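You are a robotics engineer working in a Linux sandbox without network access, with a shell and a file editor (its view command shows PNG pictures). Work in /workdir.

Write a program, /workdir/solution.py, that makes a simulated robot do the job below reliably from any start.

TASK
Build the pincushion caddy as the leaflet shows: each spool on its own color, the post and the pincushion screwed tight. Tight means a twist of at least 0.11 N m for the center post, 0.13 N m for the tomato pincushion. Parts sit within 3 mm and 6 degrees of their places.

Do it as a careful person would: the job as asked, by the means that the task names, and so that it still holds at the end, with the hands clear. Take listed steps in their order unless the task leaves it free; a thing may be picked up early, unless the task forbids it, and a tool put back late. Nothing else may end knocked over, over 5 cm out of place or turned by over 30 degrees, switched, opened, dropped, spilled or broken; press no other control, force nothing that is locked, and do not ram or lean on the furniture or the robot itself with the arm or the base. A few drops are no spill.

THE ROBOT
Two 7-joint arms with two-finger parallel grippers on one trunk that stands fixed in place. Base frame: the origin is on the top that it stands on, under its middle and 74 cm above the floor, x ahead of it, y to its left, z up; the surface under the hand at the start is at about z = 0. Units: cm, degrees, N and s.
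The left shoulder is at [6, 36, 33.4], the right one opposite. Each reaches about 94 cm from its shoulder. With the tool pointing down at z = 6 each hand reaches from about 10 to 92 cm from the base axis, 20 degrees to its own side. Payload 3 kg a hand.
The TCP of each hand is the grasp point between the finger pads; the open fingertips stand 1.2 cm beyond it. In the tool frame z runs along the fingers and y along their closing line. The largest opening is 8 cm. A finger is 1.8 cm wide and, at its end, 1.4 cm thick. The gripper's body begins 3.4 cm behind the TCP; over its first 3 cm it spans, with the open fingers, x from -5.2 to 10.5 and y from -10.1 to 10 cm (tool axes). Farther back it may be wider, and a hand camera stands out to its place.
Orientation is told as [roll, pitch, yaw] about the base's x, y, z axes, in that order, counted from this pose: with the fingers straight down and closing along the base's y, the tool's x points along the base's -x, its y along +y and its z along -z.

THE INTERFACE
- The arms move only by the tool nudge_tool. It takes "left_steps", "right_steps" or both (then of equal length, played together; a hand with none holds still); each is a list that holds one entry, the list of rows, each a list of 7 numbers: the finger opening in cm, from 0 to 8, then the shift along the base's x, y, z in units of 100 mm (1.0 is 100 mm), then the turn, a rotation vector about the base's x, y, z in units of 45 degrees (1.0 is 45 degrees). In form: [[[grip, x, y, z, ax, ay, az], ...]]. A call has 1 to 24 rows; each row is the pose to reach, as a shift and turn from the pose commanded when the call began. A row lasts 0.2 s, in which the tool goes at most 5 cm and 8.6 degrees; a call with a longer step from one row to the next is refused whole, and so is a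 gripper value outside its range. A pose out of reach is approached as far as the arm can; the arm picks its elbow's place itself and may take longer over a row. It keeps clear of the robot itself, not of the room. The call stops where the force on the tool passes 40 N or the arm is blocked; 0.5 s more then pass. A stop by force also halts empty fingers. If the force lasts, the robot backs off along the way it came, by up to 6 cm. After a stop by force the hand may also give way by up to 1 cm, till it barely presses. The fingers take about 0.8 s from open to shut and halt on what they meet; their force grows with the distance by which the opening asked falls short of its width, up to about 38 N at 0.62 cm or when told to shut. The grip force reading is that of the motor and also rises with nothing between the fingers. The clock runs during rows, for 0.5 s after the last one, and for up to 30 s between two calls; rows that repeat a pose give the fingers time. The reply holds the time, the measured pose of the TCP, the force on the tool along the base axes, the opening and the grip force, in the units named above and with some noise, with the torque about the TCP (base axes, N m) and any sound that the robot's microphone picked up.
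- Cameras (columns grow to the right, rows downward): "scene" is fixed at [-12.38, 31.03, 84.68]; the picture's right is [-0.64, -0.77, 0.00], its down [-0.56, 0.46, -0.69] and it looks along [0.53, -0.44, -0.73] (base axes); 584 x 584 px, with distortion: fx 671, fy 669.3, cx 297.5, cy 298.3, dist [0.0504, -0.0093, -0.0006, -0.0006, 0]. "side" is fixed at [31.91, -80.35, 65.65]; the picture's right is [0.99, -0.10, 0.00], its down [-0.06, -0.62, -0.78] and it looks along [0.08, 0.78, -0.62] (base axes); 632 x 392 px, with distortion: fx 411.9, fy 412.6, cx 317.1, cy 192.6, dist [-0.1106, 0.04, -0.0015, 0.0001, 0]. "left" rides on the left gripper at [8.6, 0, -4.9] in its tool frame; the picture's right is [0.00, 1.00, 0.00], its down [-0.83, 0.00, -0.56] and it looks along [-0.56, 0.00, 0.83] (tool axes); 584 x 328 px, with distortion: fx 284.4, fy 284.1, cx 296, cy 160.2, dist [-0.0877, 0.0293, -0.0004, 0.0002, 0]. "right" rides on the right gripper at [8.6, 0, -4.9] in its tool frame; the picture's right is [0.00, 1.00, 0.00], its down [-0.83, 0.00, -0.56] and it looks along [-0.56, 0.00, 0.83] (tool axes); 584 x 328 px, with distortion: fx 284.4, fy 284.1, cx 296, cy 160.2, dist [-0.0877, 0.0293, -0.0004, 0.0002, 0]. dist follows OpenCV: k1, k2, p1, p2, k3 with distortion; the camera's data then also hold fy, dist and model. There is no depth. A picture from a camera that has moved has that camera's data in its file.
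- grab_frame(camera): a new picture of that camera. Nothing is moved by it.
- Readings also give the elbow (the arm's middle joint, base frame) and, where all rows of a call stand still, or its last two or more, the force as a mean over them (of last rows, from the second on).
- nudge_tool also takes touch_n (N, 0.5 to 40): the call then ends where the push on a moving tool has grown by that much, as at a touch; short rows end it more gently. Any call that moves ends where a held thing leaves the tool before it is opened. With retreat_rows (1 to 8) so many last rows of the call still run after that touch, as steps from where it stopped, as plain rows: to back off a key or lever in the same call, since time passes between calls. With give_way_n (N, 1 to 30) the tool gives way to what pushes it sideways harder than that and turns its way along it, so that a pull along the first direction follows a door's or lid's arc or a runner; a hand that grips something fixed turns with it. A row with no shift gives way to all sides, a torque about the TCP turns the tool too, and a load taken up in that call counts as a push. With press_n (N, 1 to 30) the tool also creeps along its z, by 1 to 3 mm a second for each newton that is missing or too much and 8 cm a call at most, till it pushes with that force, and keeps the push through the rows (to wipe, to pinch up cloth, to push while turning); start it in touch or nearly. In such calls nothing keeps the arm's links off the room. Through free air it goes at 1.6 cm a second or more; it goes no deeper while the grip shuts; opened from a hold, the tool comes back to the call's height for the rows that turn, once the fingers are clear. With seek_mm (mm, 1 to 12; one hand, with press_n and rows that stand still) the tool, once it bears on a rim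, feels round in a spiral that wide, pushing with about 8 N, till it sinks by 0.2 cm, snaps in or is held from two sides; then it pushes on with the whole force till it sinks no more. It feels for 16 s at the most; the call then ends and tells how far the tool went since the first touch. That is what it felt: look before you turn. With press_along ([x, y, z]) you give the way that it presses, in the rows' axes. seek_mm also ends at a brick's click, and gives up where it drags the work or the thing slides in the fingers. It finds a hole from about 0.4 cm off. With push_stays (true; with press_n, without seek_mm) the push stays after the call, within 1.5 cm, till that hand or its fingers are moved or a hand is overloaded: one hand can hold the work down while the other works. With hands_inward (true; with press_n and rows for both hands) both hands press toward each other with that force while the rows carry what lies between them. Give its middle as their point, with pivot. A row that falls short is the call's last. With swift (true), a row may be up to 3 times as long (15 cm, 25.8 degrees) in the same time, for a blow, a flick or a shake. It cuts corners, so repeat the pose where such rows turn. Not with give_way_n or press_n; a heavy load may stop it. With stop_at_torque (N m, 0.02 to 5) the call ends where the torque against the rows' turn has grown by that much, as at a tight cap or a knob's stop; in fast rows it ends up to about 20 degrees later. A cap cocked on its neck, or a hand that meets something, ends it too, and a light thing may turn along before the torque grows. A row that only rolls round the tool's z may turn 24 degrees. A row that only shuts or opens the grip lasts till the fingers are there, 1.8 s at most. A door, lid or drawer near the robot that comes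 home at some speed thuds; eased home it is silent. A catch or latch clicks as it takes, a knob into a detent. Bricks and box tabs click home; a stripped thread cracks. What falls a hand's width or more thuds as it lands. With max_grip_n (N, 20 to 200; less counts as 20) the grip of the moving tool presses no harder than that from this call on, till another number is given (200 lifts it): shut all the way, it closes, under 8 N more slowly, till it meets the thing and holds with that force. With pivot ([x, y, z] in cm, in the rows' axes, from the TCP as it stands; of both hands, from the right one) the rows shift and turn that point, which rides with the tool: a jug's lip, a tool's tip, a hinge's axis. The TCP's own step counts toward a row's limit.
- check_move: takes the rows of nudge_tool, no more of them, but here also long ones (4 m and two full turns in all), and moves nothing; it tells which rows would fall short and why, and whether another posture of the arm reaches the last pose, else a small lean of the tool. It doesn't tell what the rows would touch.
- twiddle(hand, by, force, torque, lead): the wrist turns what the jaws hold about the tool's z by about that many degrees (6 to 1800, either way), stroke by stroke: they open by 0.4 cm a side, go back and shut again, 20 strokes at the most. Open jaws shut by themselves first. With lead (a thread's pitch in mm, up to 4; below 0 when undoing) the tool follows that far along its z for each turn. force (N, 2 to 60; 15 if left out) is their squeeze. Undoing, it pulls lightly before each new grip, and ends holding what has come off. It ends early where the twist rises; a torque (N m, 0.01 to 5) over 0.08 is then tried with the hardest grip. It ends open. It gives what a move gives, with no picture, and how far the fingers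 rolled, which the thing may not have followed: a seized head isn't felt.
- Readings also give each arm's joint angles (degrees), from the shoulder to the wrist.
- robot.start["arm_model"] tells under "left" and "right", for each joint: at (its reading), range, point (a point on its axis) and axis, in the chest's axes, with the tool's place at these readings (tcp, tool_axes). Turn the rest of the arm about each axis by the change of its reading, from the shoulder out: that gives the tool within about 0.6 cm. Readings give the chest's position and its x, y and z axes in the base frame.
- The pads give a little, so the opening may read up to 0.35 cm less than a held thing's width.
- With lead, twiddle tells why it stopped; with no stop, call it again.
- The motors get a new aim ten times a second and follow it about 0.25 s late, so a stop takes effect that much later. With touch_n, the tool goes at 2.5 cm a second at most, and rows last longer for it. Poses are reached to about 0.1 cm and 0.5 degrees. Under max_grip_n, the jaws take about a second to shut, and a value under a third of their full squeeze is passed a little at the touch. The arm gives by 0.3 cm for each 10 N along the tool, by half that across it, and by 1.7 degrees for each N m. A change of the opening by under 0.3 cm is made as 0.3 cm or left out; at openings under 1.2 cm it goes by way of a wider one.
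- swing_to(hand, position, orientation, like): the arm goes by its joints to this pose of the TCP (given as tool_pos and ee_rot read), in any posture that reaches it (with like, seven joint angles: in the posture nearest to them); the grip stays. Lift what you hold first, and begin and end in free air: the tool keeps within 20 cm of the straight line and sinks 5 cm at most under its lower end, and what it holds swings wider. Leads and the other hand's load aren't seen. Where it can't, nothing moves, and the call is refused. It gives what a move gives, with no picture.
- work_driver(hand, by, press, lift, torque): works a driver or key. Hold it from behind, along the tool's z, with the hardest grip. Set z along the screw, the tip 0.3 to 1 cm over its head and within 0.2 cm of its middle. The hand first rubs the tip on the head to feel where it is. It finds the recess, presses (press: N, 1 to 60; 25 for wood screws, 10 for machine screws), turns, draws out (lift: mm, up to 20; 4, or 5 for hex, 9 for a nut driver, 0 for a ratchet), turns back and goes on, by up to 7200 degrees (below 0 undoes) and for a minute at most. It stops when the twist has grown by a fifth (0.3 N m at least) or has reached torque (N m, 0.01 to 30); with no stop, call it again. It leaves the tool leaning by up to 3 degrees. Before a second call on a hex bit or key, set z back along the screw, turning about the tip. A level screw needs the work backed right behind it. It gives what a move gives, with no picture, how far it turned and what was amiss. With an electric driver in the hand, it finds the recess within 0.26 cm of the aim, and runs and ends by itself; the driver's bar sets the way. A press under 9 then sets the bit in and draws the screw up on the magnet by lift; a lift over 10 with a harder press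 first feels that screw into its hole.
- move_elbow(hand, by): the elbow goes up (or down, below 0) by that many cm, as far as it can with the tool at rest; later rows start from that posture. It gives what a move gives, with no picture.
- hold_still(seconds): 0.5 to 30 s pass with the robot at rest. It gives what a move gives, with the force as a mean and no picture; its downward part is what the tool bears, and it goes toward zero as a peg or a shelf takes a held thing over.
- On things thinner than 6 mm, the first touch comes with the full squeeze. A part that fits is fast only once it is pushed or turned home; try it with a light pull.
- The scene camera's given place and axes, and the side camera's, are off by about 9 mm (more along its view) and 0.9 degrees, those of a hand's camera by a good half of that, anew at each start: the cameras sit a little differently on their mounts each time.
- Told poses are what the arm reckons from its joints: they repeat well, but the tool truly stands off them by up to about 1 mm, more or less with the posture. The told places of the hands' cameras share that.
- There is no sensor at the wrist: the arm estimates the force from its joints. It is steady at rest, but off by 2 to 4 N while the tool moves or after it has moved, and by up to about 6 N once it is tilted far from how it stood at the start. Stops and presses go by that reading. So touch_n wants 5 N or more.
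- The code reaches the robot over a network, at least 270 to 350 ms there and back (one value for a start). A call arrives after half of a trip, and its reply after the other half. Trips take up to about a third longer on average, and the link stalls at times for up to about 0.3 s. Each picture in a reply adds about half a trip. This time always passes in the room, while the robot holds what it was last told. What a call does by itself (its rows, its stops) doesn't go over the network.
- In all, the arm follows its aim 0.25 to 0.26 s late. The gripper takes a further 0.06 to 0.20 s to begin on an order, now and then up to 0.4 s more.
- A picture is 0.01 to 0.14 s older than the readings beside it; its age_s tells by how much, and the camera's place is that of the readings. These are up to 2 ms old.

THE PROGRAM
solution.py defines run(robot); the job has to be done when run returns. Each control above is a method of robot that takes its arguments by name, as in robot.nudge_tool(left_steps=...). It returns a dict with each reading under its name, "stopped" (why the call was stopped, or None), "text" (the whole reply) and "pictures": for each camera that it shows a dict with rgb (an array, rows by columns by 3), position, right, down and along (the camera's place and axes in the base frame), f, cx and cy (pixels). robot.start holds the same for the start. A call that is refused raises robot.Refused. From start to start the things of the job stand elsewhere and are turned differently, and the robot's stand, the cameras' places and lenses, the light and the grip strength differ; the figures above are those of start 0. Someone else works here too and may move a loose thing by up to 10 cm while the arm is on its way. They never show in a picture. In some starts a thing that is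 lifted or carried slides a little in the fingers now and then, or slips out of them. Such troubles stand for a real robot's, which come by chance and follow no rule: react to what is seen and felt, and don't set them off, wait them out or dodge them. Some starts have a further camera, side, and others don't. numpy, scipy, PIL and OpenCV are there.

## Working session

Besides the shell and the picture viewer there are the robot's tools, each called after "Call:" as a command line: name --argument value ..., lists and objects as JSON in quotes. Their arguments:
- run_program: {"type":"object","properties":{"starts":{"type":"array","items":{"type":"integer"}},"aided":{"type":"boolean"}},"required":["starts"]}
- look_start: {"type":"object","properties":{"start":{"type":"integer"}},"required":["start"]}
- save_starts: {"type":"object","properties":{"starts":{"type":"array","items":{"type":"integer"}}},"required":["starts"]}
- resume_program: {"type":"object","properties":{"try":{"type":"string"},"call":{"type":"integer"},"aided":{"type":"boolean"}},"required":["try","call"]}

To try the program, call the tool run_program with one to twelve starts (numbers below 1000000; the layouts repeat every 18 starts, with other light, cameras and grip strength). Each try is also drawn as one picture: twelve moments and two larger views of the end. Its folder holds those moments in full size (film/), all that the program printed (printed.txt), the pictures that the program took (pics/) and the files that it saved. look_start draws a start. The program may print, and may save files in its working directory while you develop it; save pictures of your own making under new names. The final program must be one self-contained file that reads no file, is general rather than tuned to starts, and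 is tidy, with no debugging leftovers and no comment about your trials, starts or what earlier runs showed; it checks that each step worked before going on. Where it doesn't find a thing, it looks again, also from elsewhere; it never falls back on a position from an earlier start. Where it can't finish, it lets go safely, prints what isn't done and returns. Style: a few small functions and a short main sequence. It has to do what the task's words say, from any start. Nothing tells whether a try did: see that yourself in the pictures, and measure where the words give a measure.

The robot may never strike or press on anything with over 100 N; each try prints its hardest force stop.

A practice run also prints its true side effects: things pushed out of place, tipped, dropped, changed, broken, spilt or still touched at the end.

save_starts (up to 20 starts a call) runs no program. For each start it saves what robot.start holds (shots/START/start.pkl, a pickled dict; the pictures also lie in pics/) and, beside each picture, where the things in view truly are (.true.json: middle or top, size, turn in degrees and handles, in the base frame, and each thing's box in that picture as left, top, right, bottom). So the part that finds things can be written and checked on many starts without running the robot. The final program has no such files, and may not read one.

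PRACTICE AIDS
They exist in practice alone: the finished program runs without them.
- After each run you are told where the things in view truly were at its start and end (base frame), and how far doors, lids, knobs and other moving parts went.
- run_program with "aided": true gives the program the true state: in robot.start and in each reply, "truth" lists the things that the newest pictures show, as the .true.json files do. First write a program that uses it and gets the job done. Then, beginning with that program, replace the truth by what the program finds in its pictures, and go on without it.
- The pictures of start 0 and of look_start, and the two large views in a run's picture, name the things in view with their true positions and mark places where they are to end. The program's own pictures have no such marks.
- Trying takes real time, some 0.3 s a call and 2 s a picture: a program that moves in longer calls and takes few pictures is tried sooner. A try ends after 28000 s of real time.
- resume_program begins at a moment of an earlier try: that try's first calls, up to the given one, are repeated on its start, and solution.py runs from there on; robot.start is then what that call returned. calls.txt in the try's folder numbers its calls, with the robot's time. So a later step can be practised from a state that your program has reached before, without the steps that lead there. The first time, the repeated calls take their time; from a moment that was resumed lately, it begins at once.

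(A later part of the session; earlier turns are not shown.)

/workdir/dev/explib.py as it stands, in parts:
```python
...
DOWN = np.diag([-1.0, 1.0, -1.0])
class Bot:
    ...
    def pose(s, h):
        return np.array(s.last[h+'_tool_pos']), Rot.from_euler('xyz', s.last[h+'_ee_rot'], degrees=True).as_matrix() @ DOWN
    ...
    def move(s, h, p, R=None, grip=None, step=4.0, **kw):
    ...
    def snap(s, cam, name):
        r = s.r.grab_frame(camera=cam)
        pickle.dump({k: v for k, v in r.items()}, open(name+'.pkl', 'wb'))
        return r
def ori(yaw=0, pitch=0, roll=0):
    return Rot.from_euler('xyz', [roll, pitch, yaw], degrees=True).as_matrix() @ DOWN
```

Call:
run_program --starts '[0]' --aided true

```text
start 0: the program ran to its end; ended at 39 s after 30 calls; force stops 0; side effects: none; picture: runs/002_start0/film.png
truly, at the start (base frame, cm): silk spool middle [39.8, 16.8, 3.2], turned 178.0 degrees; silk spool middle [41.7, 24.4, 3.2], turned -99.0 degrees; silk spool middle [30.9, 8.6, 3.2], turned -116.0 degrees; silk spool middle [23.2, 13.3, 3.2], turned -153.0 degrees; petal plate middle [37.0, -23.0, 2.5], turned -90.0 degrees; center post middle [29.5, -37.6, 1.1], turned 179.0 degrees; tomato pincushion middle [20.2, -15.0, 3.1], turned -123.0 degrees; caddy leaflet middle [60.1, 4.5, 13.3], turned -85.0 degrees; caddy spool board middle [32.0, 15.5, 0.5], turned -90.0 degrees
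truly, at the end (base frame, cm): silk spool middle [39.8, 16.8, 3.2], turned 178.0 degrees; silk spool middle [41.7, 24.4, 3.2], turned -99.0 degrees; silk spool middle [30.9, 8.6, 3.2], turned -116.0 degrees; silk spool middle [23.2, 13.3, 3.2], turned -153.0 degrees; petal plate middle [37.0, -23.0, 2.5], turned -90.0 degrees; center post middle [29.5, -37.6, 1.1], turned 179.0 degrees; tomato pincushion middle [20.2, -15.0, 3.1], turned -123.0 degrees; caddy spool board middle [32.0, 15.5, 0.5], turned -90.0 degrees; caddy parts board middle [32.0, -23.5, 1.1], turned -90.0 degrees; caddy base middle [32.0, -4.0, 3.8], turned -90.0 degrees; caddy cutting mat middle [32.0, -4.0, 0.2], turned -90.0 degrees; caddy leaflet middle [60.1, 4.5, 13.3], turned -85.0 degrees
5.5, 4.2], 'yaw': -123.0, 'tilt': 0, 'foot_top_z': [1.0, 5.3]}, {'name': 'caddy leaflet', 'centre': [60.1, 4.5, 13.3], 'size': [42.0, 19.3, 26.5], 'yaw': -85.0, 'tilt': 0, 'foot_top_z': [0.0, 26.5]}, {'name': 'caddy spool board', 'centre': [32.0, 15.5, 0.5], 'size': [19.0, 25.0, 1.0], 'yaw': -90.0, 'tilt': 0, 'foot_top_z': [0.0, 1.0]}]
time_s: 1.9
left_tool_pos: [44.95, 22.98, 35.98]
left_ee_rot: [0.0, -0.3, 0.1]
left_contact_force: [1.3, -0.4, -2.3]
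left_ft_torque: [-0.03, 0.03, 0.01]
left_gripper_width: 8.01
left_grip_force: 0.1
left_joint angles: [10.2, -25.6, 7.6, 140.5, 3.5, 64.7, 15.6]
left_elbow: [-0.4, 36.0, 65.42]
right_tool_pos: [62.68, -28.86, 34.77]
right_ee_rot: [0.0, 0.0, 0.1]
right_contact_force: [-0.7, 1.8, -1.1]
right_ft_torque: [-0.36, -0.04, -0.07]
right_gripper_width: 8.01
right_grip_force: 0.1
right_joint angles: [4.8, 3.4, 2.4, 112.0, -0.2, 64.6, 7.2]
right_elbow: [15.99, -34.8, 64.48]
left joints allow a turn about the tool's z of: [280.0, -150.0]
chest position: [-0.02, 0.01, 33.39]
chest axes: [[1.0, 0.0001, 0.0], [-0.0001, 1.0, 0.0], [0.0, 0.0, 1.0]]
['stopped', 'text', 'time_s', 'left_tool_pos', 'left_ee_rot', 'left_contact_force', 'left_ft_torque', 'left_gripper_width', 'left_grip_force', 'left_joint angles', 'left_elbow', 'right_tool_pos', 'right_ee_rot', 'right_contact_force', 'right_ft_torque', 'right_gripper_width', 'right_grip_force', 'right_joint angles', 'right_elbow', "left joints allow a turn about the tool's z of", 'chest position', 'chest axes', 'truth', 'pictures'] []
taken
['stopped', 'text', 'taken', 'truth', 'pictures'] ['left']
time_s: 37.1
left_tool_pos: [30.0, 20.02, 14.03]
left_ee_rot: [0.1, -0.1, 0.1]
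left_contact_force: [1.0, -1.0, -0.2]
left_ft_torque: [0.15, 0.09, 0.05]
left_gripper_width: 8.01
left_grip_force: 0.1
left_joint angles: [-2.2, -27.8, 48.9, 173.7, 40.9, 32.2, 7.0]
left_elbow: [-3.71, 29.39, 63.9]
right_tool_pos: [29.71, -37.33, 5.94]
right_ee_rot: [0.4, 0.0, -88.3]
right_contact_force: [0.4, 3.3, 0.4]
right_ft_torque: [-0.44, 0.01, -0.1]
right_gripper_width: 8.01
right_grip_force: 0.0
right_joint angles: [-72.5, -31.2, 100.4, 173.7, 90.5, 30.5, 27.4]
right_elbow: [8.39, -16.69, 59.71]
right hand out of reach, approached as far as the arm can: row 1 (row 1: joint 4 at its end (1 is at the shoulder); short by 0.9 cm and 6.0 degrees)
right joints allow a turn about the tool's z of: [90.0, -230.0]
chest position: [-0.02, 0.01, 33.39]
chest axes: [[1.0, 0.0, 0.0], [0.0, 1.0, 0.0], [0.0, 0.0, 1.0]]
```

```bash
cd /workdir; ls runs/002_start0 runs/002_start0/*/; cat runs/002_start0/calls.txt | cut -c1-200; cat > dev/mont.py <<'EOF'
import sys, cv2, numpy as np, pickle
def load(f):
    if f.endswith('.pkl'):
        d = pickle.load(open(f,'rb')); p = list(d['pictures'].values())[0] if 'pictures' in d else d
        return p['rgb'][:, :, ::-1].copy()
    return cv2.imread(f)
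out, cols, sc = sys.argv[1], int(sys.argv[2]), float(sys.argv[3])
ims = [load(f) for f in sys.argv[4:]]
ims = [cv2.resize(i, None, fx=sc, fy=sc, interpolation=cv2.INTER_CUBIC if sc>1 else cv2.INTER_AREA) for i in ims]
for i,f in zip(ims, sys.argv[4:]): cv2.putText(i, '/'.join(f.split('/')[-1:])[:-4], (3,14), 0, 0.5, (0,255,255), 1)
H = max(i.shape[0] for i in ims); W = max(i.shape[1] for i in ims)
ims = [cv2.copyMakeBorder(i, 0, H-i.shape[0], 0, W-i.shape[1], 0) for i in ims]
while len(ims) % cols: ims.append(np.zeros_like(ims[0]))
cv2.imwrite(out, np.vstack([np.hstack(ims[k:k+cols]) for k in range(0, len(ims), cols)]))
EOF
R=runs/002_start0; python3 - <<'EOF'
import pickle,cv2,numpy as np
ims=[cv2.resize(pickle.load(open(f'/workdir/runs/002_start0/leaf{i}.pkl','rb'))['pictures']['left']['rgb'][::-1,::-1,::-1],None,fx=1.5,fy=1.5,interpolation=cv2.INTER_CUBIC) for i in (1,2,4,3)]
cv2.imwrite('/workdir/view/a.png',np.vstack([np.hstack(ims[:2]),np.hstack(ims[2:])]))
EOF
python3 dev/mont.py view/b.png 2 1.5 $R/base1.pkl $R/spool1.pkl $R/plate1.pkl $R/post1.pkl $R/post2.pkl $R/post3.pkl; python3 dev/mont.py view/c.png 2 1.4 $R/base1s.pkl $R/base1d.pkl $R/tom1s.pkl $R/tom1d.pkl
```

```text
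runs/002_start0:
base1.pkl
base1d.pkl
base1s.pkl
calls.txt
film
film.png
leaf1.pkl
leaf2.pkl
leaf3.pkl
leaf4.pkl
pics
plate1.pkl
post1.pkl
post2.pkl
post3.pkl
printed.txt
solution.py
spool1.pkl
tom1.pkl
tom1d.pkl
tom1s.pkl

runs/002_start0/film/:
00_0s.png
01_6s.png
02_6s.png
03_11s.png
04_14s.png
05_19s.png
06_19s.png
07_27s.png
08_34s.png
09_38s.png
10_38s.png
11_39s.png

runs/002_start0/pics/:
000_left.json
000_left.png
000_right.json
000_right.png
000_scene.json
000_scene.png
000_side.json
000_side.png
003_left.json
003_left.png
006_left.json
006_left.png
008_left.json
008_left.png
010_left.json
010_left.png
013_left.json
013_left.png
014_scene.json
014_scene.png
015_side.json
015_side.png
017_left.json
017_left.png
022_right.json
022_right.png
025_right.json
025_right.png
027_right.json
027_right.png
030_right.json
030_right.png
033_right.json
033_right.png
034_scene.json
034_scene.png
035_side.json
035_side.png
1 1.9 s nudge_tool
2 3.4 s nudge_tool
3 3.7 s grab_frame
4 5.8 s nudge_tool
5 6.2 s grab_frame
6 8.1 s nudge_tool
7 8.4 s grab_frame
8 10.5 s nudge_tool
9 10.8 s grab_frame
10 13.1 s nudge_tool
11 13.5 s grab_frame
12 14.1 s grab_frame
13 14.7 s grab_frame
14 16.7 s nudge_tool
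15 17.1 s grab_frame
16 19.2 s nudge_tool
17 21.1 s nudge_tool
18 23.2 s nudge_tool
19 23.6 s grab_frame
20 27.4 s nudge_tool
21 27.9 s grab_frame
22 29.8 s nudge_tool
23 30.1 s grab_frame
24 34.3 s nudge_tool
25 34.8 s grab_frame
26 36.0 s nudge_tool
27 37.1 s nudge_tool
28 37.5 s grab_frame
29 38.0 s grab_frame
30 38.6 s grab_frame
```

View /workdir/view/a.png

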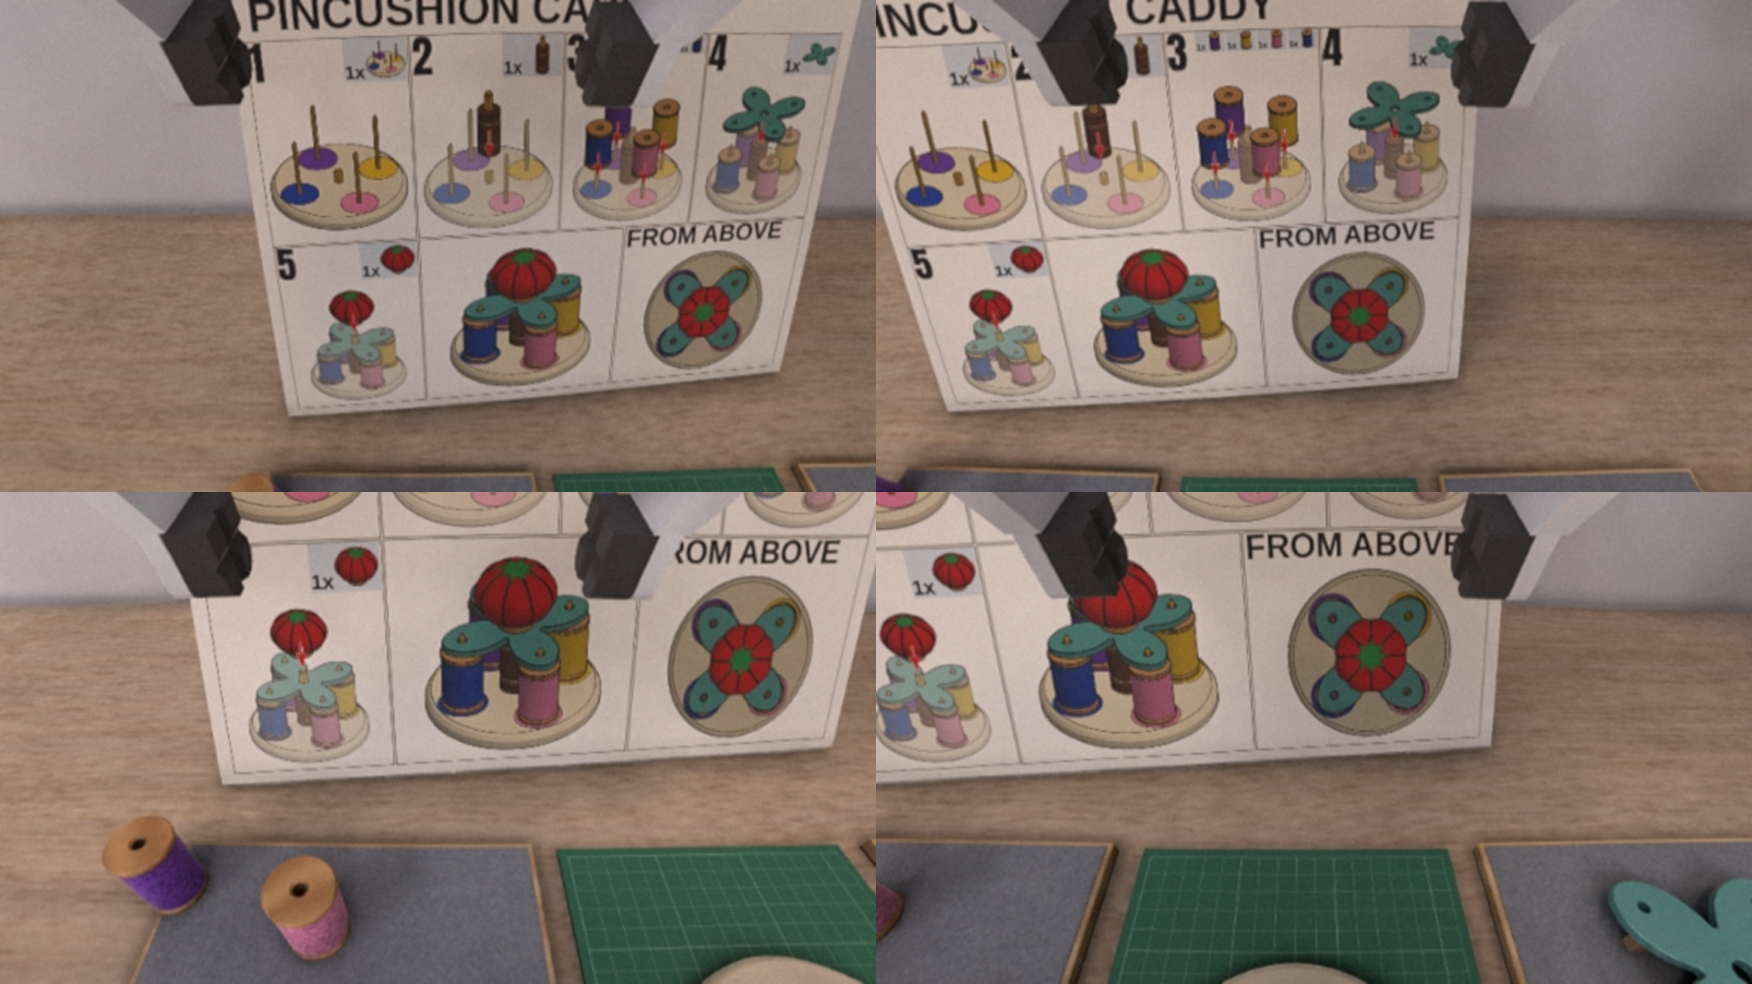

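View /workdir/view/b.png

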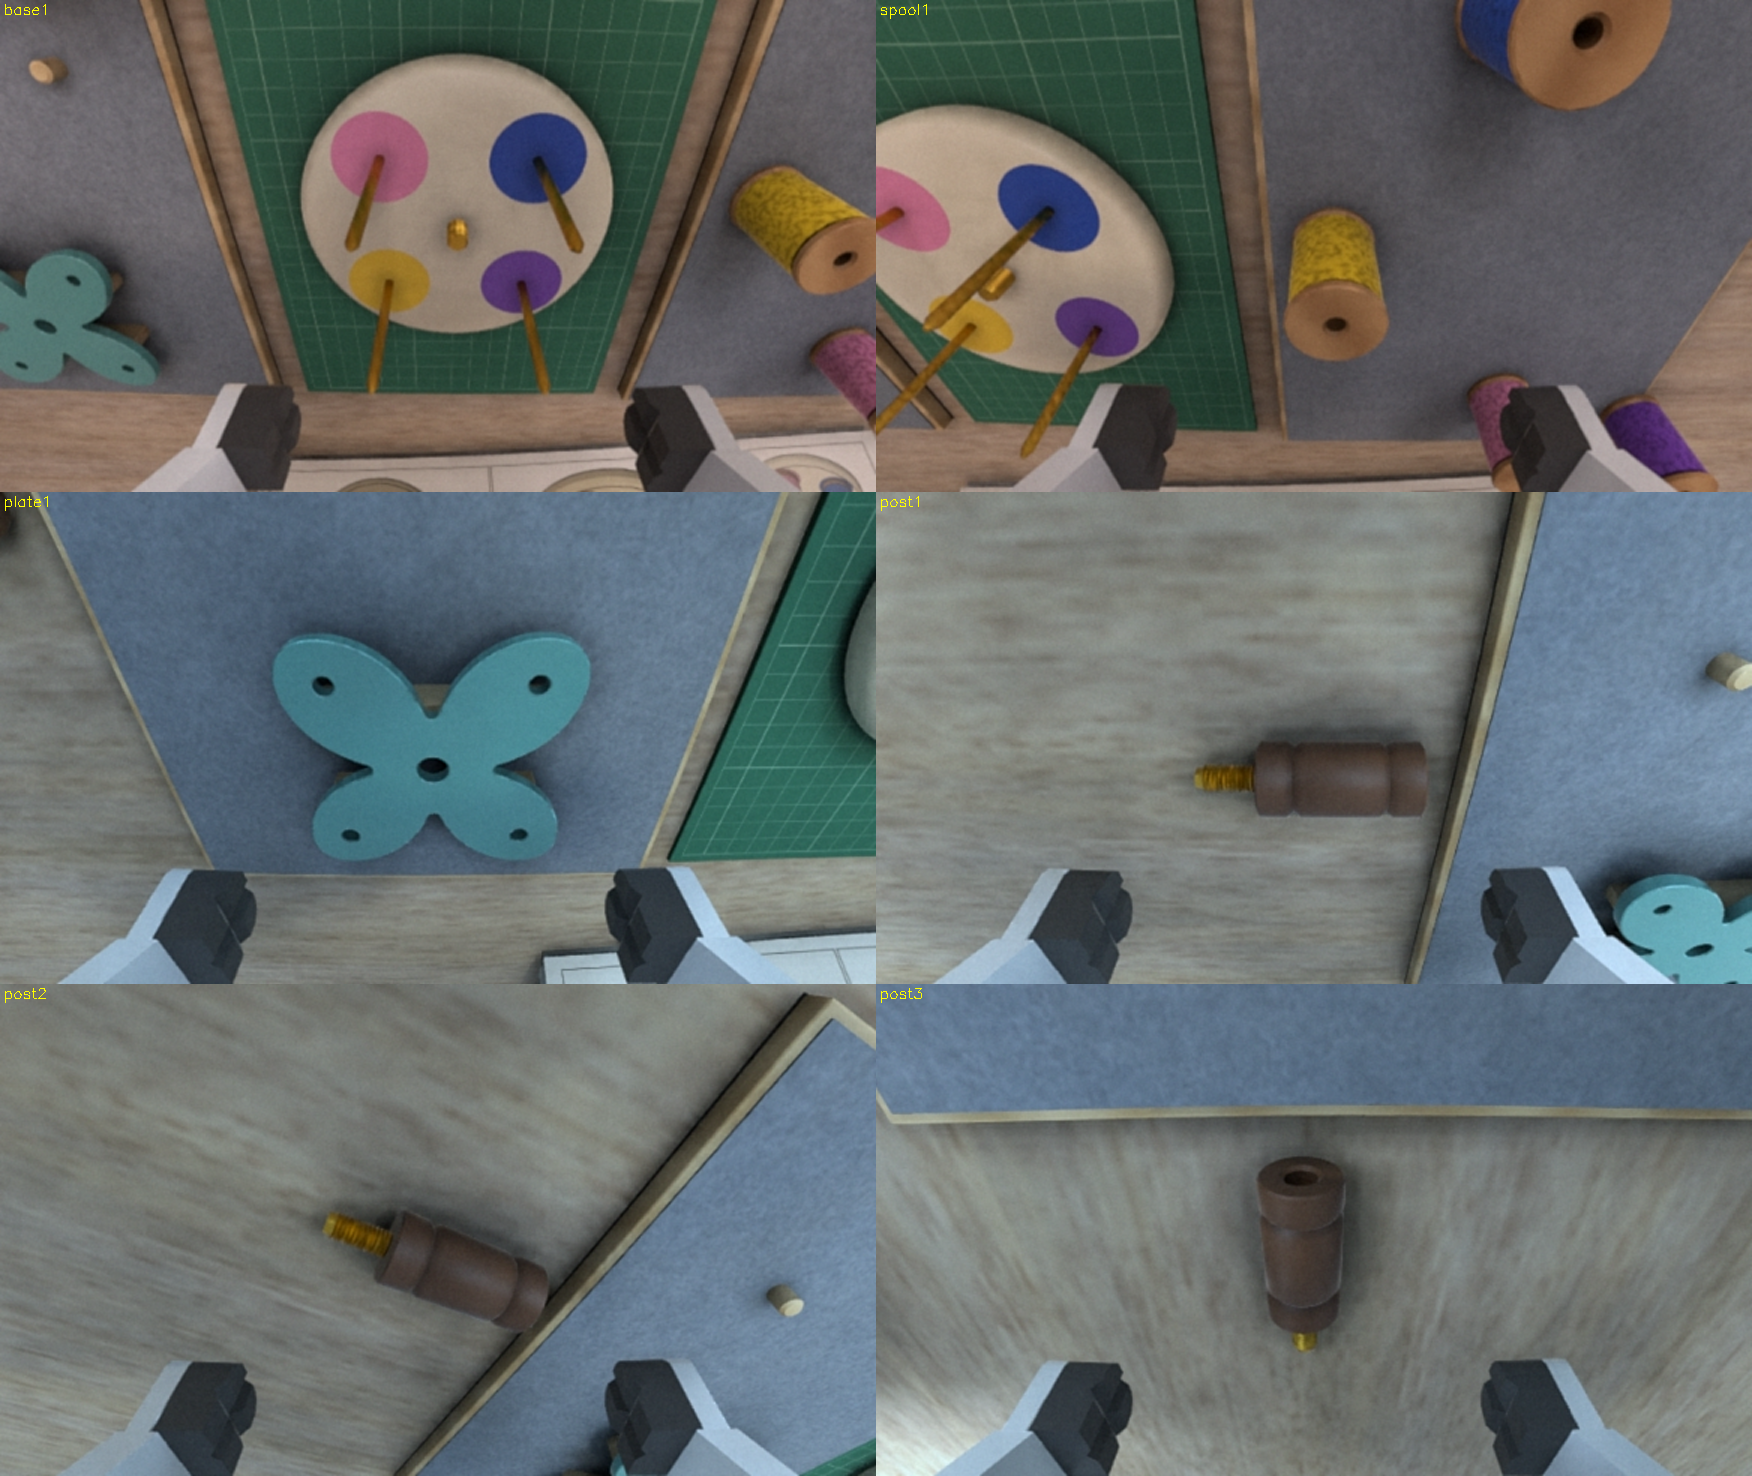

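View /workdir/view/c.png

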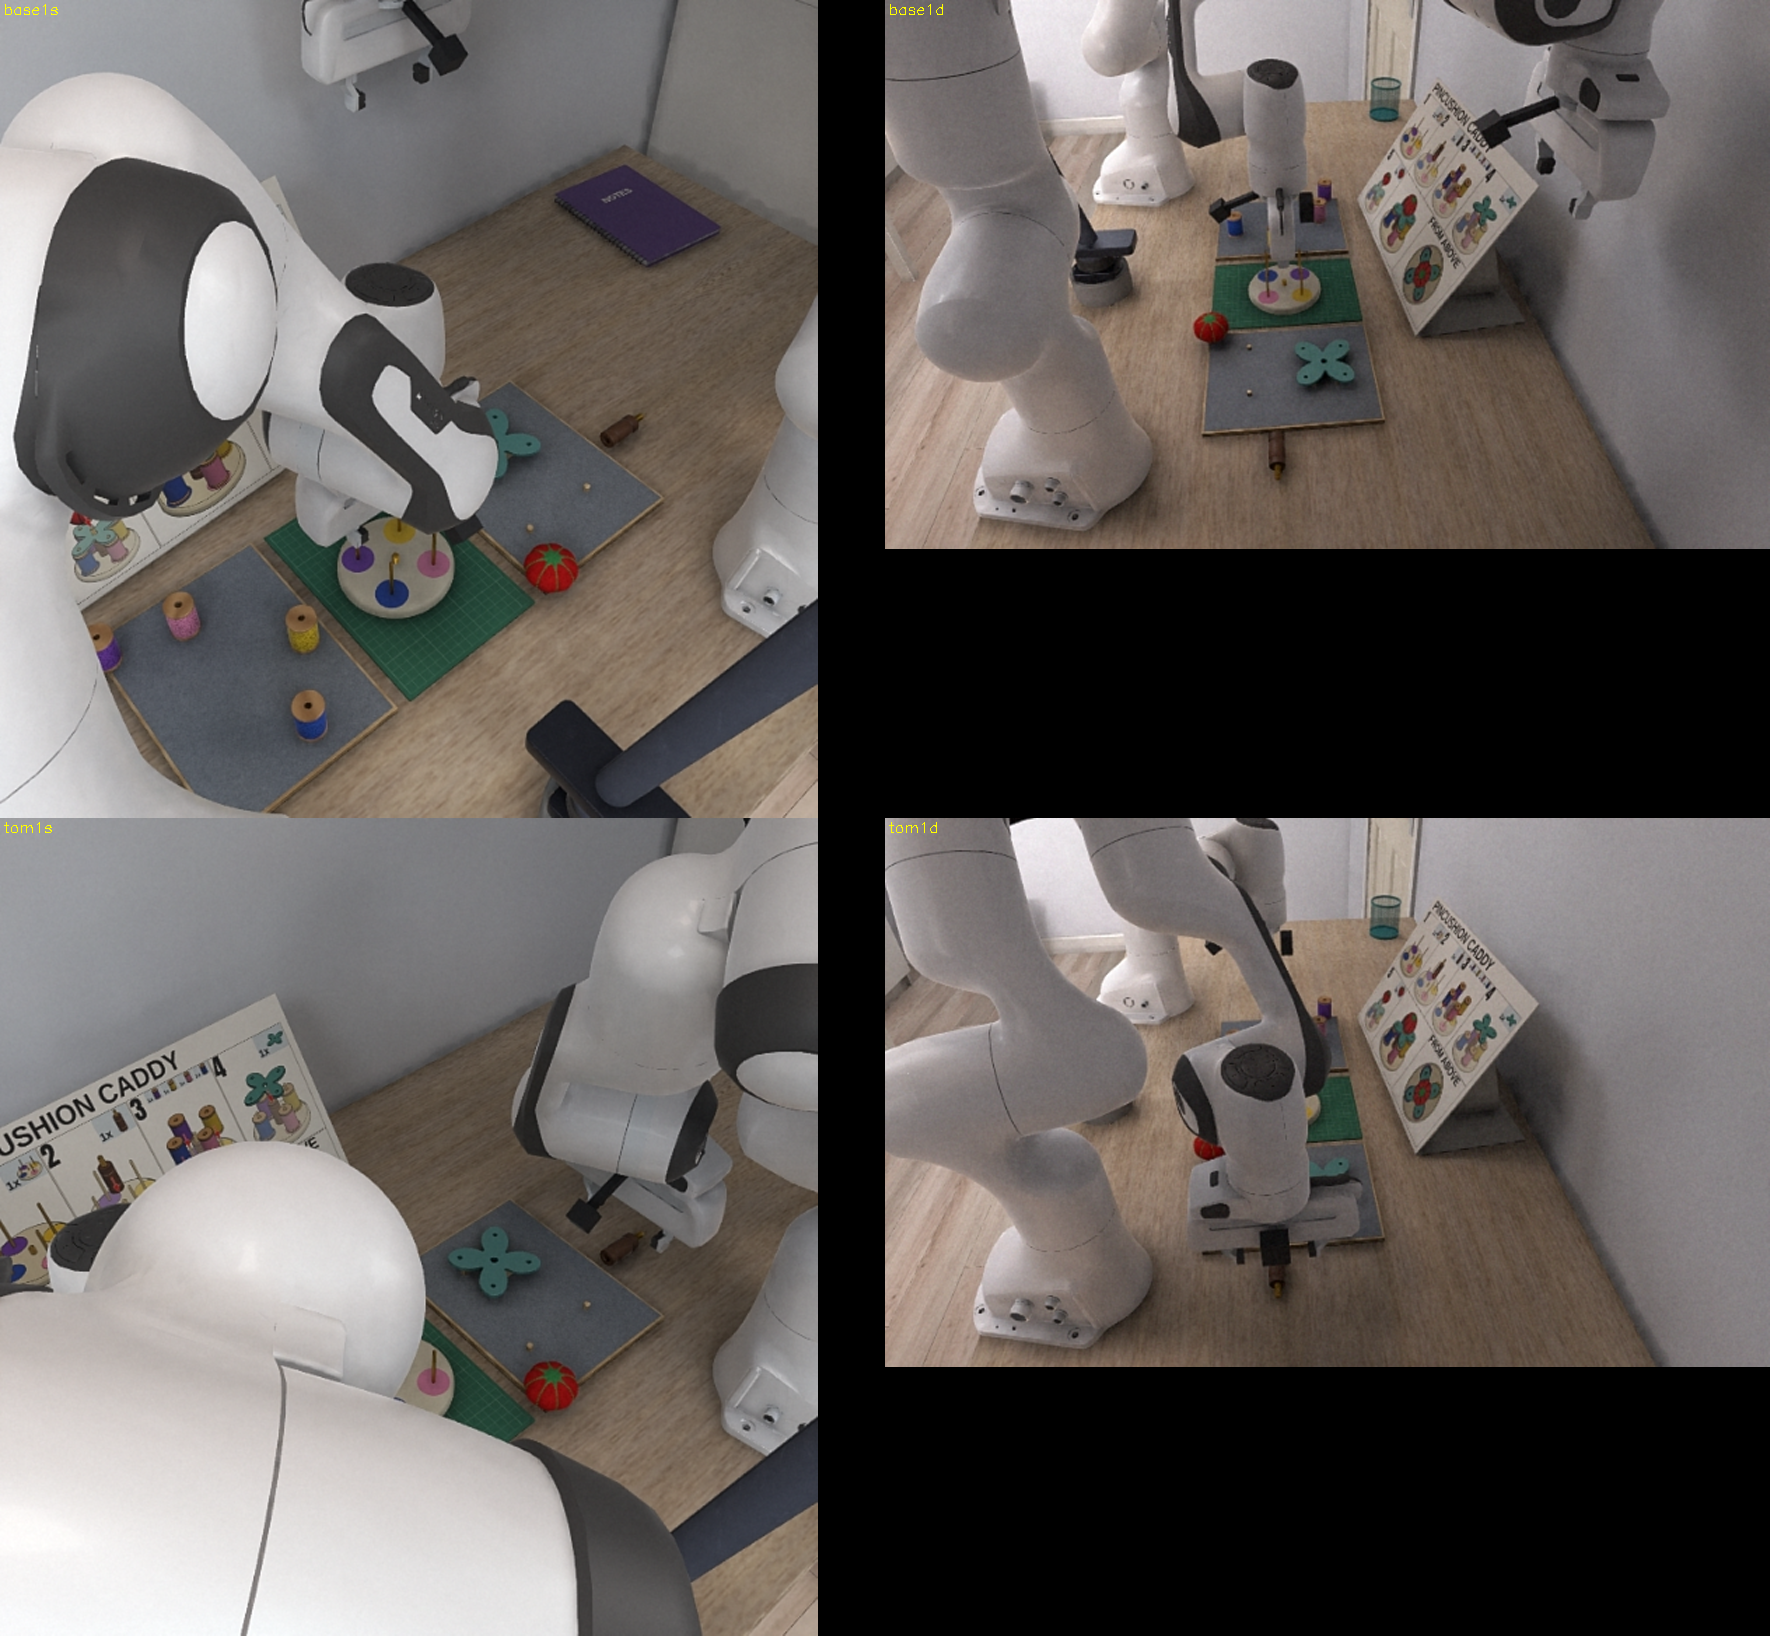

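```bash
cd /workdir; cat >> dev/explib.py <<'EOF'

class Kin:
    def __init__(s, start, h):
        m = start['arm_model'][h]
        C = np.array(start['chest axes']).T; c = np.array(start['chest position'])
        s.q0 = np.radians(m['at']); s.lim = np.radians(m['range'])
        s.pt = np.array(m['point']) @ C.T + c; ax = np.array(m['axis']) @ C.T
        s.ax = ax / np.linalg.norm(ax, axis=1)[:, None]
        s.tcp = C @ m['tcp'] + c; s.R0 = C @ np.array(m['tool_axes']).T
    def fk(s, q):
        q = np.atleast_2d(q); n = len(q)
        R = np.tile(np.eye(3), (n, 1, 1)); t = np.zeros((n, 3)); P = []; A = []
        for j in range(7):
            p = R @ s.pt[j] + t; a = R @ s.ax[j]; P.append(p); A.append(a)
            Rj = Rot.from_rotvec(a * (q[:, j] - s.q0[j])[:, None]).as_matrix()
            R = Rj @ R; t = np.einsum('nij,nj->ni', Rj, t - p) + p
        return R @ s.tcp + t, R @ s.R0, np.stack(P, 1), np.stack(A, 1)
    def ik(s, p, R, q, it=80):
        q = np.atleast_2d(q).copy()
        for _ in range(it):
            tp, tR, P, A = s.fk(q)
            e = np.hstack([(p - tp) / 30, Rot.from_matrix(R @ tR.transpose(0, 2, 1)).as_rotvec()])
            J = np.concatenate([np.cross(A, tp[:, None] - P) / 30, A], 2).transpose(0, 2, 1)
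            dq = (J.transpose(0, 2, 1) @ np.linalg.solve(J @ J.transpose(0, 2, 1) + 1e-3 * np.eye(6), e[..., None]))[..., 0]
            dq *= np.minimum(1, 0.4 / np.abs(dq).max(1, keepdims=True).clip(1e-9))
            q = np.clip(q + dq, s.lim[:, 0] + 0.1, s.lim[:, 1] - 0.1)
        return q, np.linalg.norm(e, axis=1)
def eul(R):
    return [float(v) for v in Rot.from_matrix(R @ DOWN).as_euler('xyz', degrees=True)]
def swing(b, h, p, R, q=None):
    kw = {} if q is None else dict(like=[float(v) for v in np.degrees(q)])
    t0 = b.last['time_s']; q0 = np.array(b.last[h+'_joint angles'])
    try:
        b.last = b.r.swing_to(hand=h, position=[float(v) for v in p], orientation=eul(R), **kw)
    except b.r.Refused as e:
        print('REFUSED', e); return
    print('swing', h, np.round(p,1), 'dt', round(b.last['time_s']-t0,1), 'dq', np.abs(np.array(b.last[h+'_joint angles'])-q0).max().round(), b.last['stopped'], b.last[h+'_tool_pos'], b.last[h+'_ee_rot'], np.round(eul(R),1))
    print('    got ', b.last[h+'_joint angles'], '\n    want', None if q is None else np.degrees(q).round(1).tolist())
def swingq(b, K, h, qd):
    q = np.radians(qd); p, R, _, _ = K[h].fk(q)
    swing(b, h, p[0], R[0], q)
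def swingp(b, K, h, p, R, seed=None):
    q, e = K[h].ik(np.array(p, float), R, np.radians(b.last[h+'_joint angles'] if seed is None else seed))
    if e[0] > 0.01: print('ik err', e)
    swing(b, h, p, R, q[0])
EOF
cat dev/explib.py > solution.py; cat >> solution.py <<'EOF'
def run(robot):
    b = Bot(robot); K = {h: Kin(robot.start, h) for h in ('left','right')}
    b.move('left', [45, 23, 36], ori()); b.move('right', [45, -28, 38], ori())
    swingq(b, K, 'left', [0, -30, 0, 130, 0, 80, 0]); print(b.last['text'])
    swingq(b, K, 'right', [0, -30, 0, 130, 0, 80, 0])
    b.snap('scene', 's0'); b.snap('left', 'l0'); b.snap('right', 'r0')
    swingp(b, K, 'right', [32, -10, 25], ori(), [-10, -40, 60, 150, 40, 60, 0])
    for k in range(3):
        p, R = b.pose('right'); b.move('right', p + [0, 0, -3], R); print(b.last['right_joint angles'], b.last['right_elbow'], b.last['right_tool_pos'], b.last['right_ee_rot'])
    p, R = b.pose('right'); b.move('right', p + [0, 0, 9], R); print(b.last['right_joint angles'], b.last['right_elbow'])
    swingp(b, K, 'right', [32, -10, 25], ori(), [90, -40, -60, 150, -40, 60, 0])
    for k in range(3):
        p, R = b.pose('right'); b.move('right', p + [0, 0, -3], R); print(b.last['right_joint angles'], b.last['right_elbow'], b.last['right_tool_pos'], b.last['right_ee_rot'])
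    p, R = b.pose('right'); b.move('right', p + [0, 0, 9], R); print(b.last['right_joint angles'], b.last['right_elbow'])
    swingp(b, K, 'right', [35, -12, 30], ori(), [40, -30, 0, 150, 0, 60, 40])
    # left camera looks at the right hand, horizontally along -y
    swingp(b, K, 'left', [35, 14, 33], ori(yaw=-90, pitch=-56))
    b.snap('left', 'h0'); print(b.last['text'])
    b.move('right', [35, -4, 36], ori()); b.snap('left', 'h1')
    b.move('right', [35, -4, 36], ori(yaw=45)); b.snap('left', 'h2')
    b.move('right', [35, 0, 36], ori(yaw=90)); b.snap('left', 'h3')
    b.move('right', [35, 0, 36], ori(yaw=90), grip=3); b.snap('left', 'h4'); b.snap('right', 'h4r')
    b.move('right', [35, 0, 36], ori(yaw=90), grip=0); b.snap('left', 'h5'); b.snap('right', 'h5r'); print(b.last['text'])
    r = robot.check_move(right_steps=[[[0,0,0,0,0,0,1.0],[0,0,1.0,0,0,0,1.0],[0,0,2.0,0,0,0,1.0]]]); print(r)
    r = robot.check_move(right_steps=[[[0,0,0,0.1,0,0,0]]]); print(r)
EOF
```

```text
(no output)
```

Call:
run_program --starts '[0]'

```text
start 0: the program ran to its end; ended at 46 s after 34 calls; force stops 0; side effects: none; picture: runs/003_start0/film.png
truly, at the start (base frame, cm): silk spool middle [39.8, 16.8, 3.2], turned 178.0 degrees; silk spool middle [41.7, 24.4, 3.2], turned -99.0 degrees; silk spool middle [30.9, 8.6, 3.2], turned -116.0 degrees; silk spool middle [23.2, 13.3, 3.2], turned -153.0 degrees; petal plate middle [37.0, -23.0, 2.5], turned -90.0 degrees; center post middle [29.5, -37.6, 1.1], turned 179.0 degrees; tomato pincushion middle [20.2, -15.0, 3.1], turned -123.0 degrees; caddy leaflet middle [60.1, 4.5, 13.3], turned -85.0 degrees; caddy spool board middle [32.0, 15.5, 0.5], turned -90.0 degrees
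truly, at the end (base frame, cm): silk spool middle [39.8, 16.8, 3.2], turned 178.0 degrees; silk spool middle [41.7, 24.4, 3.2], turned -99.0 degrees; silk spool middle [30.9, 8.6, 3.2], turned -116.0 degrees; silk spool middle [23.2, 13.3, 3.2], turned -153.0 degrees; petal plate middle [37.0, -23.0, 2.5], turned -90.0 degrees; center post middle [29.5, -37.6, 1.1], turned 179.0 degrees; tomato pincushion middle [20.2, -15.0, 3.1], turned -123.0 degrees; caddy spool board middle [32.0, 15.5, 0.5], turned -90.0 degrees; caddy base middle [32.0, -4.0, 3.8], turned -90.0 degrees; caddy leaflet middle [60.1, 4.5, 13.3], turned -85.0 degrees; caddy cutting mat middle [32.0, -4.0, 0.2], turned -90.0 degrees; caddy parts board middle [32.0, -23.5, 1.1], turned -90.0 degrees
35 -12  30] dt 2.4 dq 43.0 None [35.01, -11.96, 30.02] [0.0, 0.2, -0.1] [0. 0. 0.]
    got  [40.0, -28.1, -0.4, 151.8, -0.1, 56.5, 39.8] 
    want [39.8, -28.2, -0.2, 151.9, -0.1, 56.3, 39.7]
ik err [0.03156972]
swing left [35 14 33] dt 4.1 dq 95.0 None [35.02, 14.0, 33.04] [0.1, -55.8, -90.0] [  0. -56. -90.]
    got  [56.4, -50.7, -36.1, 169.1, 40.7, 34.6, -95.0] 
    want [56.6, -50.7, -36.3, 168.3, 40.9, 34.6, -95.3]
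time_s: 31.4
left_tool_pos: [35.02, 14.0, 33.04]
left_ee_rot: [0.1, -55.8, -90.0]
left_contact_force: [1.5, 0.7, 1.2]
left_ft_torque: [0.19, -0.05, -0.02]
left_gripper_width: 8.01
left_grip_force: 0.0
left_joint angles: [56.4, -50.7, -36.1, 169.1, 40.7, 34.6, -95.0]
left_elbow: [-1.1, 55.49, 58.61]
right_tool_pos: [35.02, -11.96, 30.01]
right_ee_rot: [0.0, 0.2, -0.1]
right_contact_force: [-0.1, 1.4, -0.8]
right_ft_torque: [-0.18, -0.02, -0.06]
right_gripper_width: 8.01
right_grip_force: 0.1
right_joint angles: [40.1, -28.1, -0.5, 151.7, -0.2, 56.5, 39.9]
right_elbow: [0.19, -40.9, 65.21]
chest position: [-0.02, 0.01, 33.39]
chest axes: [[1.0, 0.0, 0.0], [0.0, 1.0, 0.0], [0.0, 0.0, 1.0]]
time_s: 43.8
left_tool_pos: [35.03, 14.01, 33.03]
left_ee_rot: [0.1, -55.8, -90.0]
left_contact_force: [1.5, 0.8, 1.4]
left_ft_torque: [0.2, -0.06, 0.0]
left_gripper_width: 8.01
left_grip_force: 0.1
left_joint angles: [56.4, -50.7, -36.1, 169.0, 40.7, 34.6, -95.0]
left_elbow: [-1.1, 55.49, 58.61]
right_tool_pos: [35.01, 0.01, 35.98]
right_ee_rot: [0.0, 0.1, 90.2]
right_contact_force: [-0.1, 1.5, 1.1]
right_ft_torque: [-0.16, -0.1, -0.03]
right_gripper_width: 0.0
right_grip_force: 29.3
right_joint angles: [54.7, -15.9, -3.3, 131.7, -1.1, 64.2, -38.2]
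right_elbow: [5.99, -36.9, 66.1]
right joints allow a turn about the tool's z of: [160.0, -180.0]
chest position: [-0.02, 0.01, 33.39]
chest axes: [[1.0, 0.0, 0.0], [0.0, 1.0, 0.0], [0.0, 0.0, 1.0]]
{'stopped': None, 'text': 'right hand would fall short: row 3 (row 3: the arm would meet the other arm; short by 2.0 cm and 0.0 degrees; no clear posture reaches the last pose from here; it does with the tool turned by [11.0, 11.0, 0.0] degrees about the base axes)', 'right hand would fall short': 'row 3 (row 3: the arm would meet the other arm; short by 2.0 cm and 0.0 degrees; no clear posture reaches the last pose from here; it does with the tool turned by [11.0, 11.0, 0.0] degrees about the base axes)', 'pictures': {}}
{'stopped': None, 'text': 'every row is in reach', 'every row is in reach': '', 'pictures': {}}
```

```bash
cd /workdir; R=runs/003_start0; grep -v -E "^(left|right|chest|time)_? ?" $R/printed.txt | head -30; python3 dev/mont.py view/b.png 3 1 $R/l0.pkl $R/r0.pkl $R/h0.pkl $R/h1.pkl $R/h2.pkl $R/h3.pkl $R/h4.pkl $R/h4r.pkl $R/h5.pkl $R/h5r.pkl
```

```text
swing left [45.4 36.  45.6] dt 2.1 dq 16.0 None [45.34, 36.06, 45.67] [0.0, -0.1, 0.1] [ 0. -0.  0.]
    got  [-0.2, -30.1, 0.1, 130.1, 0.0, 80.0, 0.0] 
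    want [0.0, -30.0, 0.0, 130.0, 0.0, 80.0, 0.0]
swing right [ 45.4 -36.   45.6] dt 1.4 dq 12.0 None [45.4, -35.98, 45.66] [0.1, -0.1, 0.1] [-0.  0.  0.]
    got  [-0.1, -30.1, 0.1, 130.1, 0.2, 79.9, -0.2] 
    want [0.0, -30.0, 0.0, 130.0, 0.0, 80.0, 0.0]
swing right [ 32 -10  25] dt 4.5 dq 56.0 None [32.01, -10.03, 25.04] [-0.1, 0.0, 0.0] [0. 0. 0.]
    got  [-10.8, -42.9, 56.6, 154.7, 40.9, 59.9, 13.7] 
    want [-12.7, -44.8, 58.2, 154.5, 43.1, 61.3, 12.0]
[-12.0, -39.1, 60.6, 156.6, 42.7, 54.0, 13.4] [-8.91, -25.51, 60.51] [32.01, -10.04, 22.05] [-0.1, 0.0, 0.0]
[-15.1, -34.8, 66.1, 157.8, 44.7, 47.8, 12.9] [-6.77, -24.7, 61.19] [32.0, -10.01, 19.02] [-0.2, 0.0, 0.0]
[-19.5, -28.9, 72.5, 158.6, 45.3, 40.4, 13.1] [-3.71, -24.19, 62.31] [32.02, -9.95, 16.04] [-0.1, 0.1, 0.0]
[-10.5, -43.1, 56.5, 154.9, 41.1, 59.8, 13.6] [-10.69, -25.89, 59.59]
swing right [ 32 -10  25] dt 3.8 dq 96.0 None [32.04, -9.99, 25.05] [-0.1, -0.2, -0.2] [0. 0. 0.]
    got  [82.7, -31.4, -39.1, 156.5, -25.1, 51.6, 64.3] 
    want [84.4, -32.1, -40.9, 156.4, -26.2, 52.1, 65.0]
[83.0, -27.0, -40.9, 158.5, -25.0, 45.3, 63.6] [10.3, -45.39, 64.38] [32.03, -10.04, 22.01] [-0.1, -0.1, -0.2]
[85.3, -22.3, -44.4, 160.0, -25.2, 39.0, 63.3] [11.19, -43.0, 64.91] [32.0, -10.05, 19.03] [-0.1, -0.1, -0.2]
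[87.4, -15.8, -47.0, 161.1, -22.4, 31.7, 61.1] [11.9, -39.4, 65.3] [31.98, -10.04, 15.97] [-0.1, -0.1, -0.2]
[82.8, -31.7, -39.3, 156.6, -25.4, 51.7, 64.5] [9.79, -47.8, 63.61]
swing right [ 35 -12  30] dt 2.4 dq 43.0 None [35.01, -11.96, 30.02] [0.0, 0.2, -0.1] [0. 0. 0.]
    got  [40.0, -28.1, -0.4, 151.8, -0.1, 56.5, 39.8] 
    want [39.8, -28.2, -0.2, 151.9, -0.1, 56.3, 39.7]
ik err [0.03156972]
swing left [35 14 33] dt 4.1 dq 95.0 None [35.02, 14.0, 33.04] [0.1, -55.8, -90.0] [  0. -56. -90.]
    got  [56.4, -50.7, -36.1, 169.1, 40.7, 34.6, -95.0] 
    want [56.6, -50.7, -36.3, 168.3, 40.9, 34.6, -95.3]
{'stopped': None, 'text': 'right hand would fall short: row 3 (row 3: the arm would meet the other arm; short by 2.0 cm and 0.0 degrees; no clear posture reaches the last pose from here; it does with the tool turned by [11.0, 11.0, 0.0] degrees about the base axes)', 'right hand would fall short': 'row 3 (row 3: the arm would meet the other arm; short by 2.0 cm and 0.0 degrees; no clear posture reaches the last pose from here; it does with the tool turned by [11.0, 11.0, 0.0] degrees about the base axes)', 'pictures': {}}
{'stopped': None, 'text': 'every row is in reach', 'every row is in reach': '', 'pictures': {}}
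```

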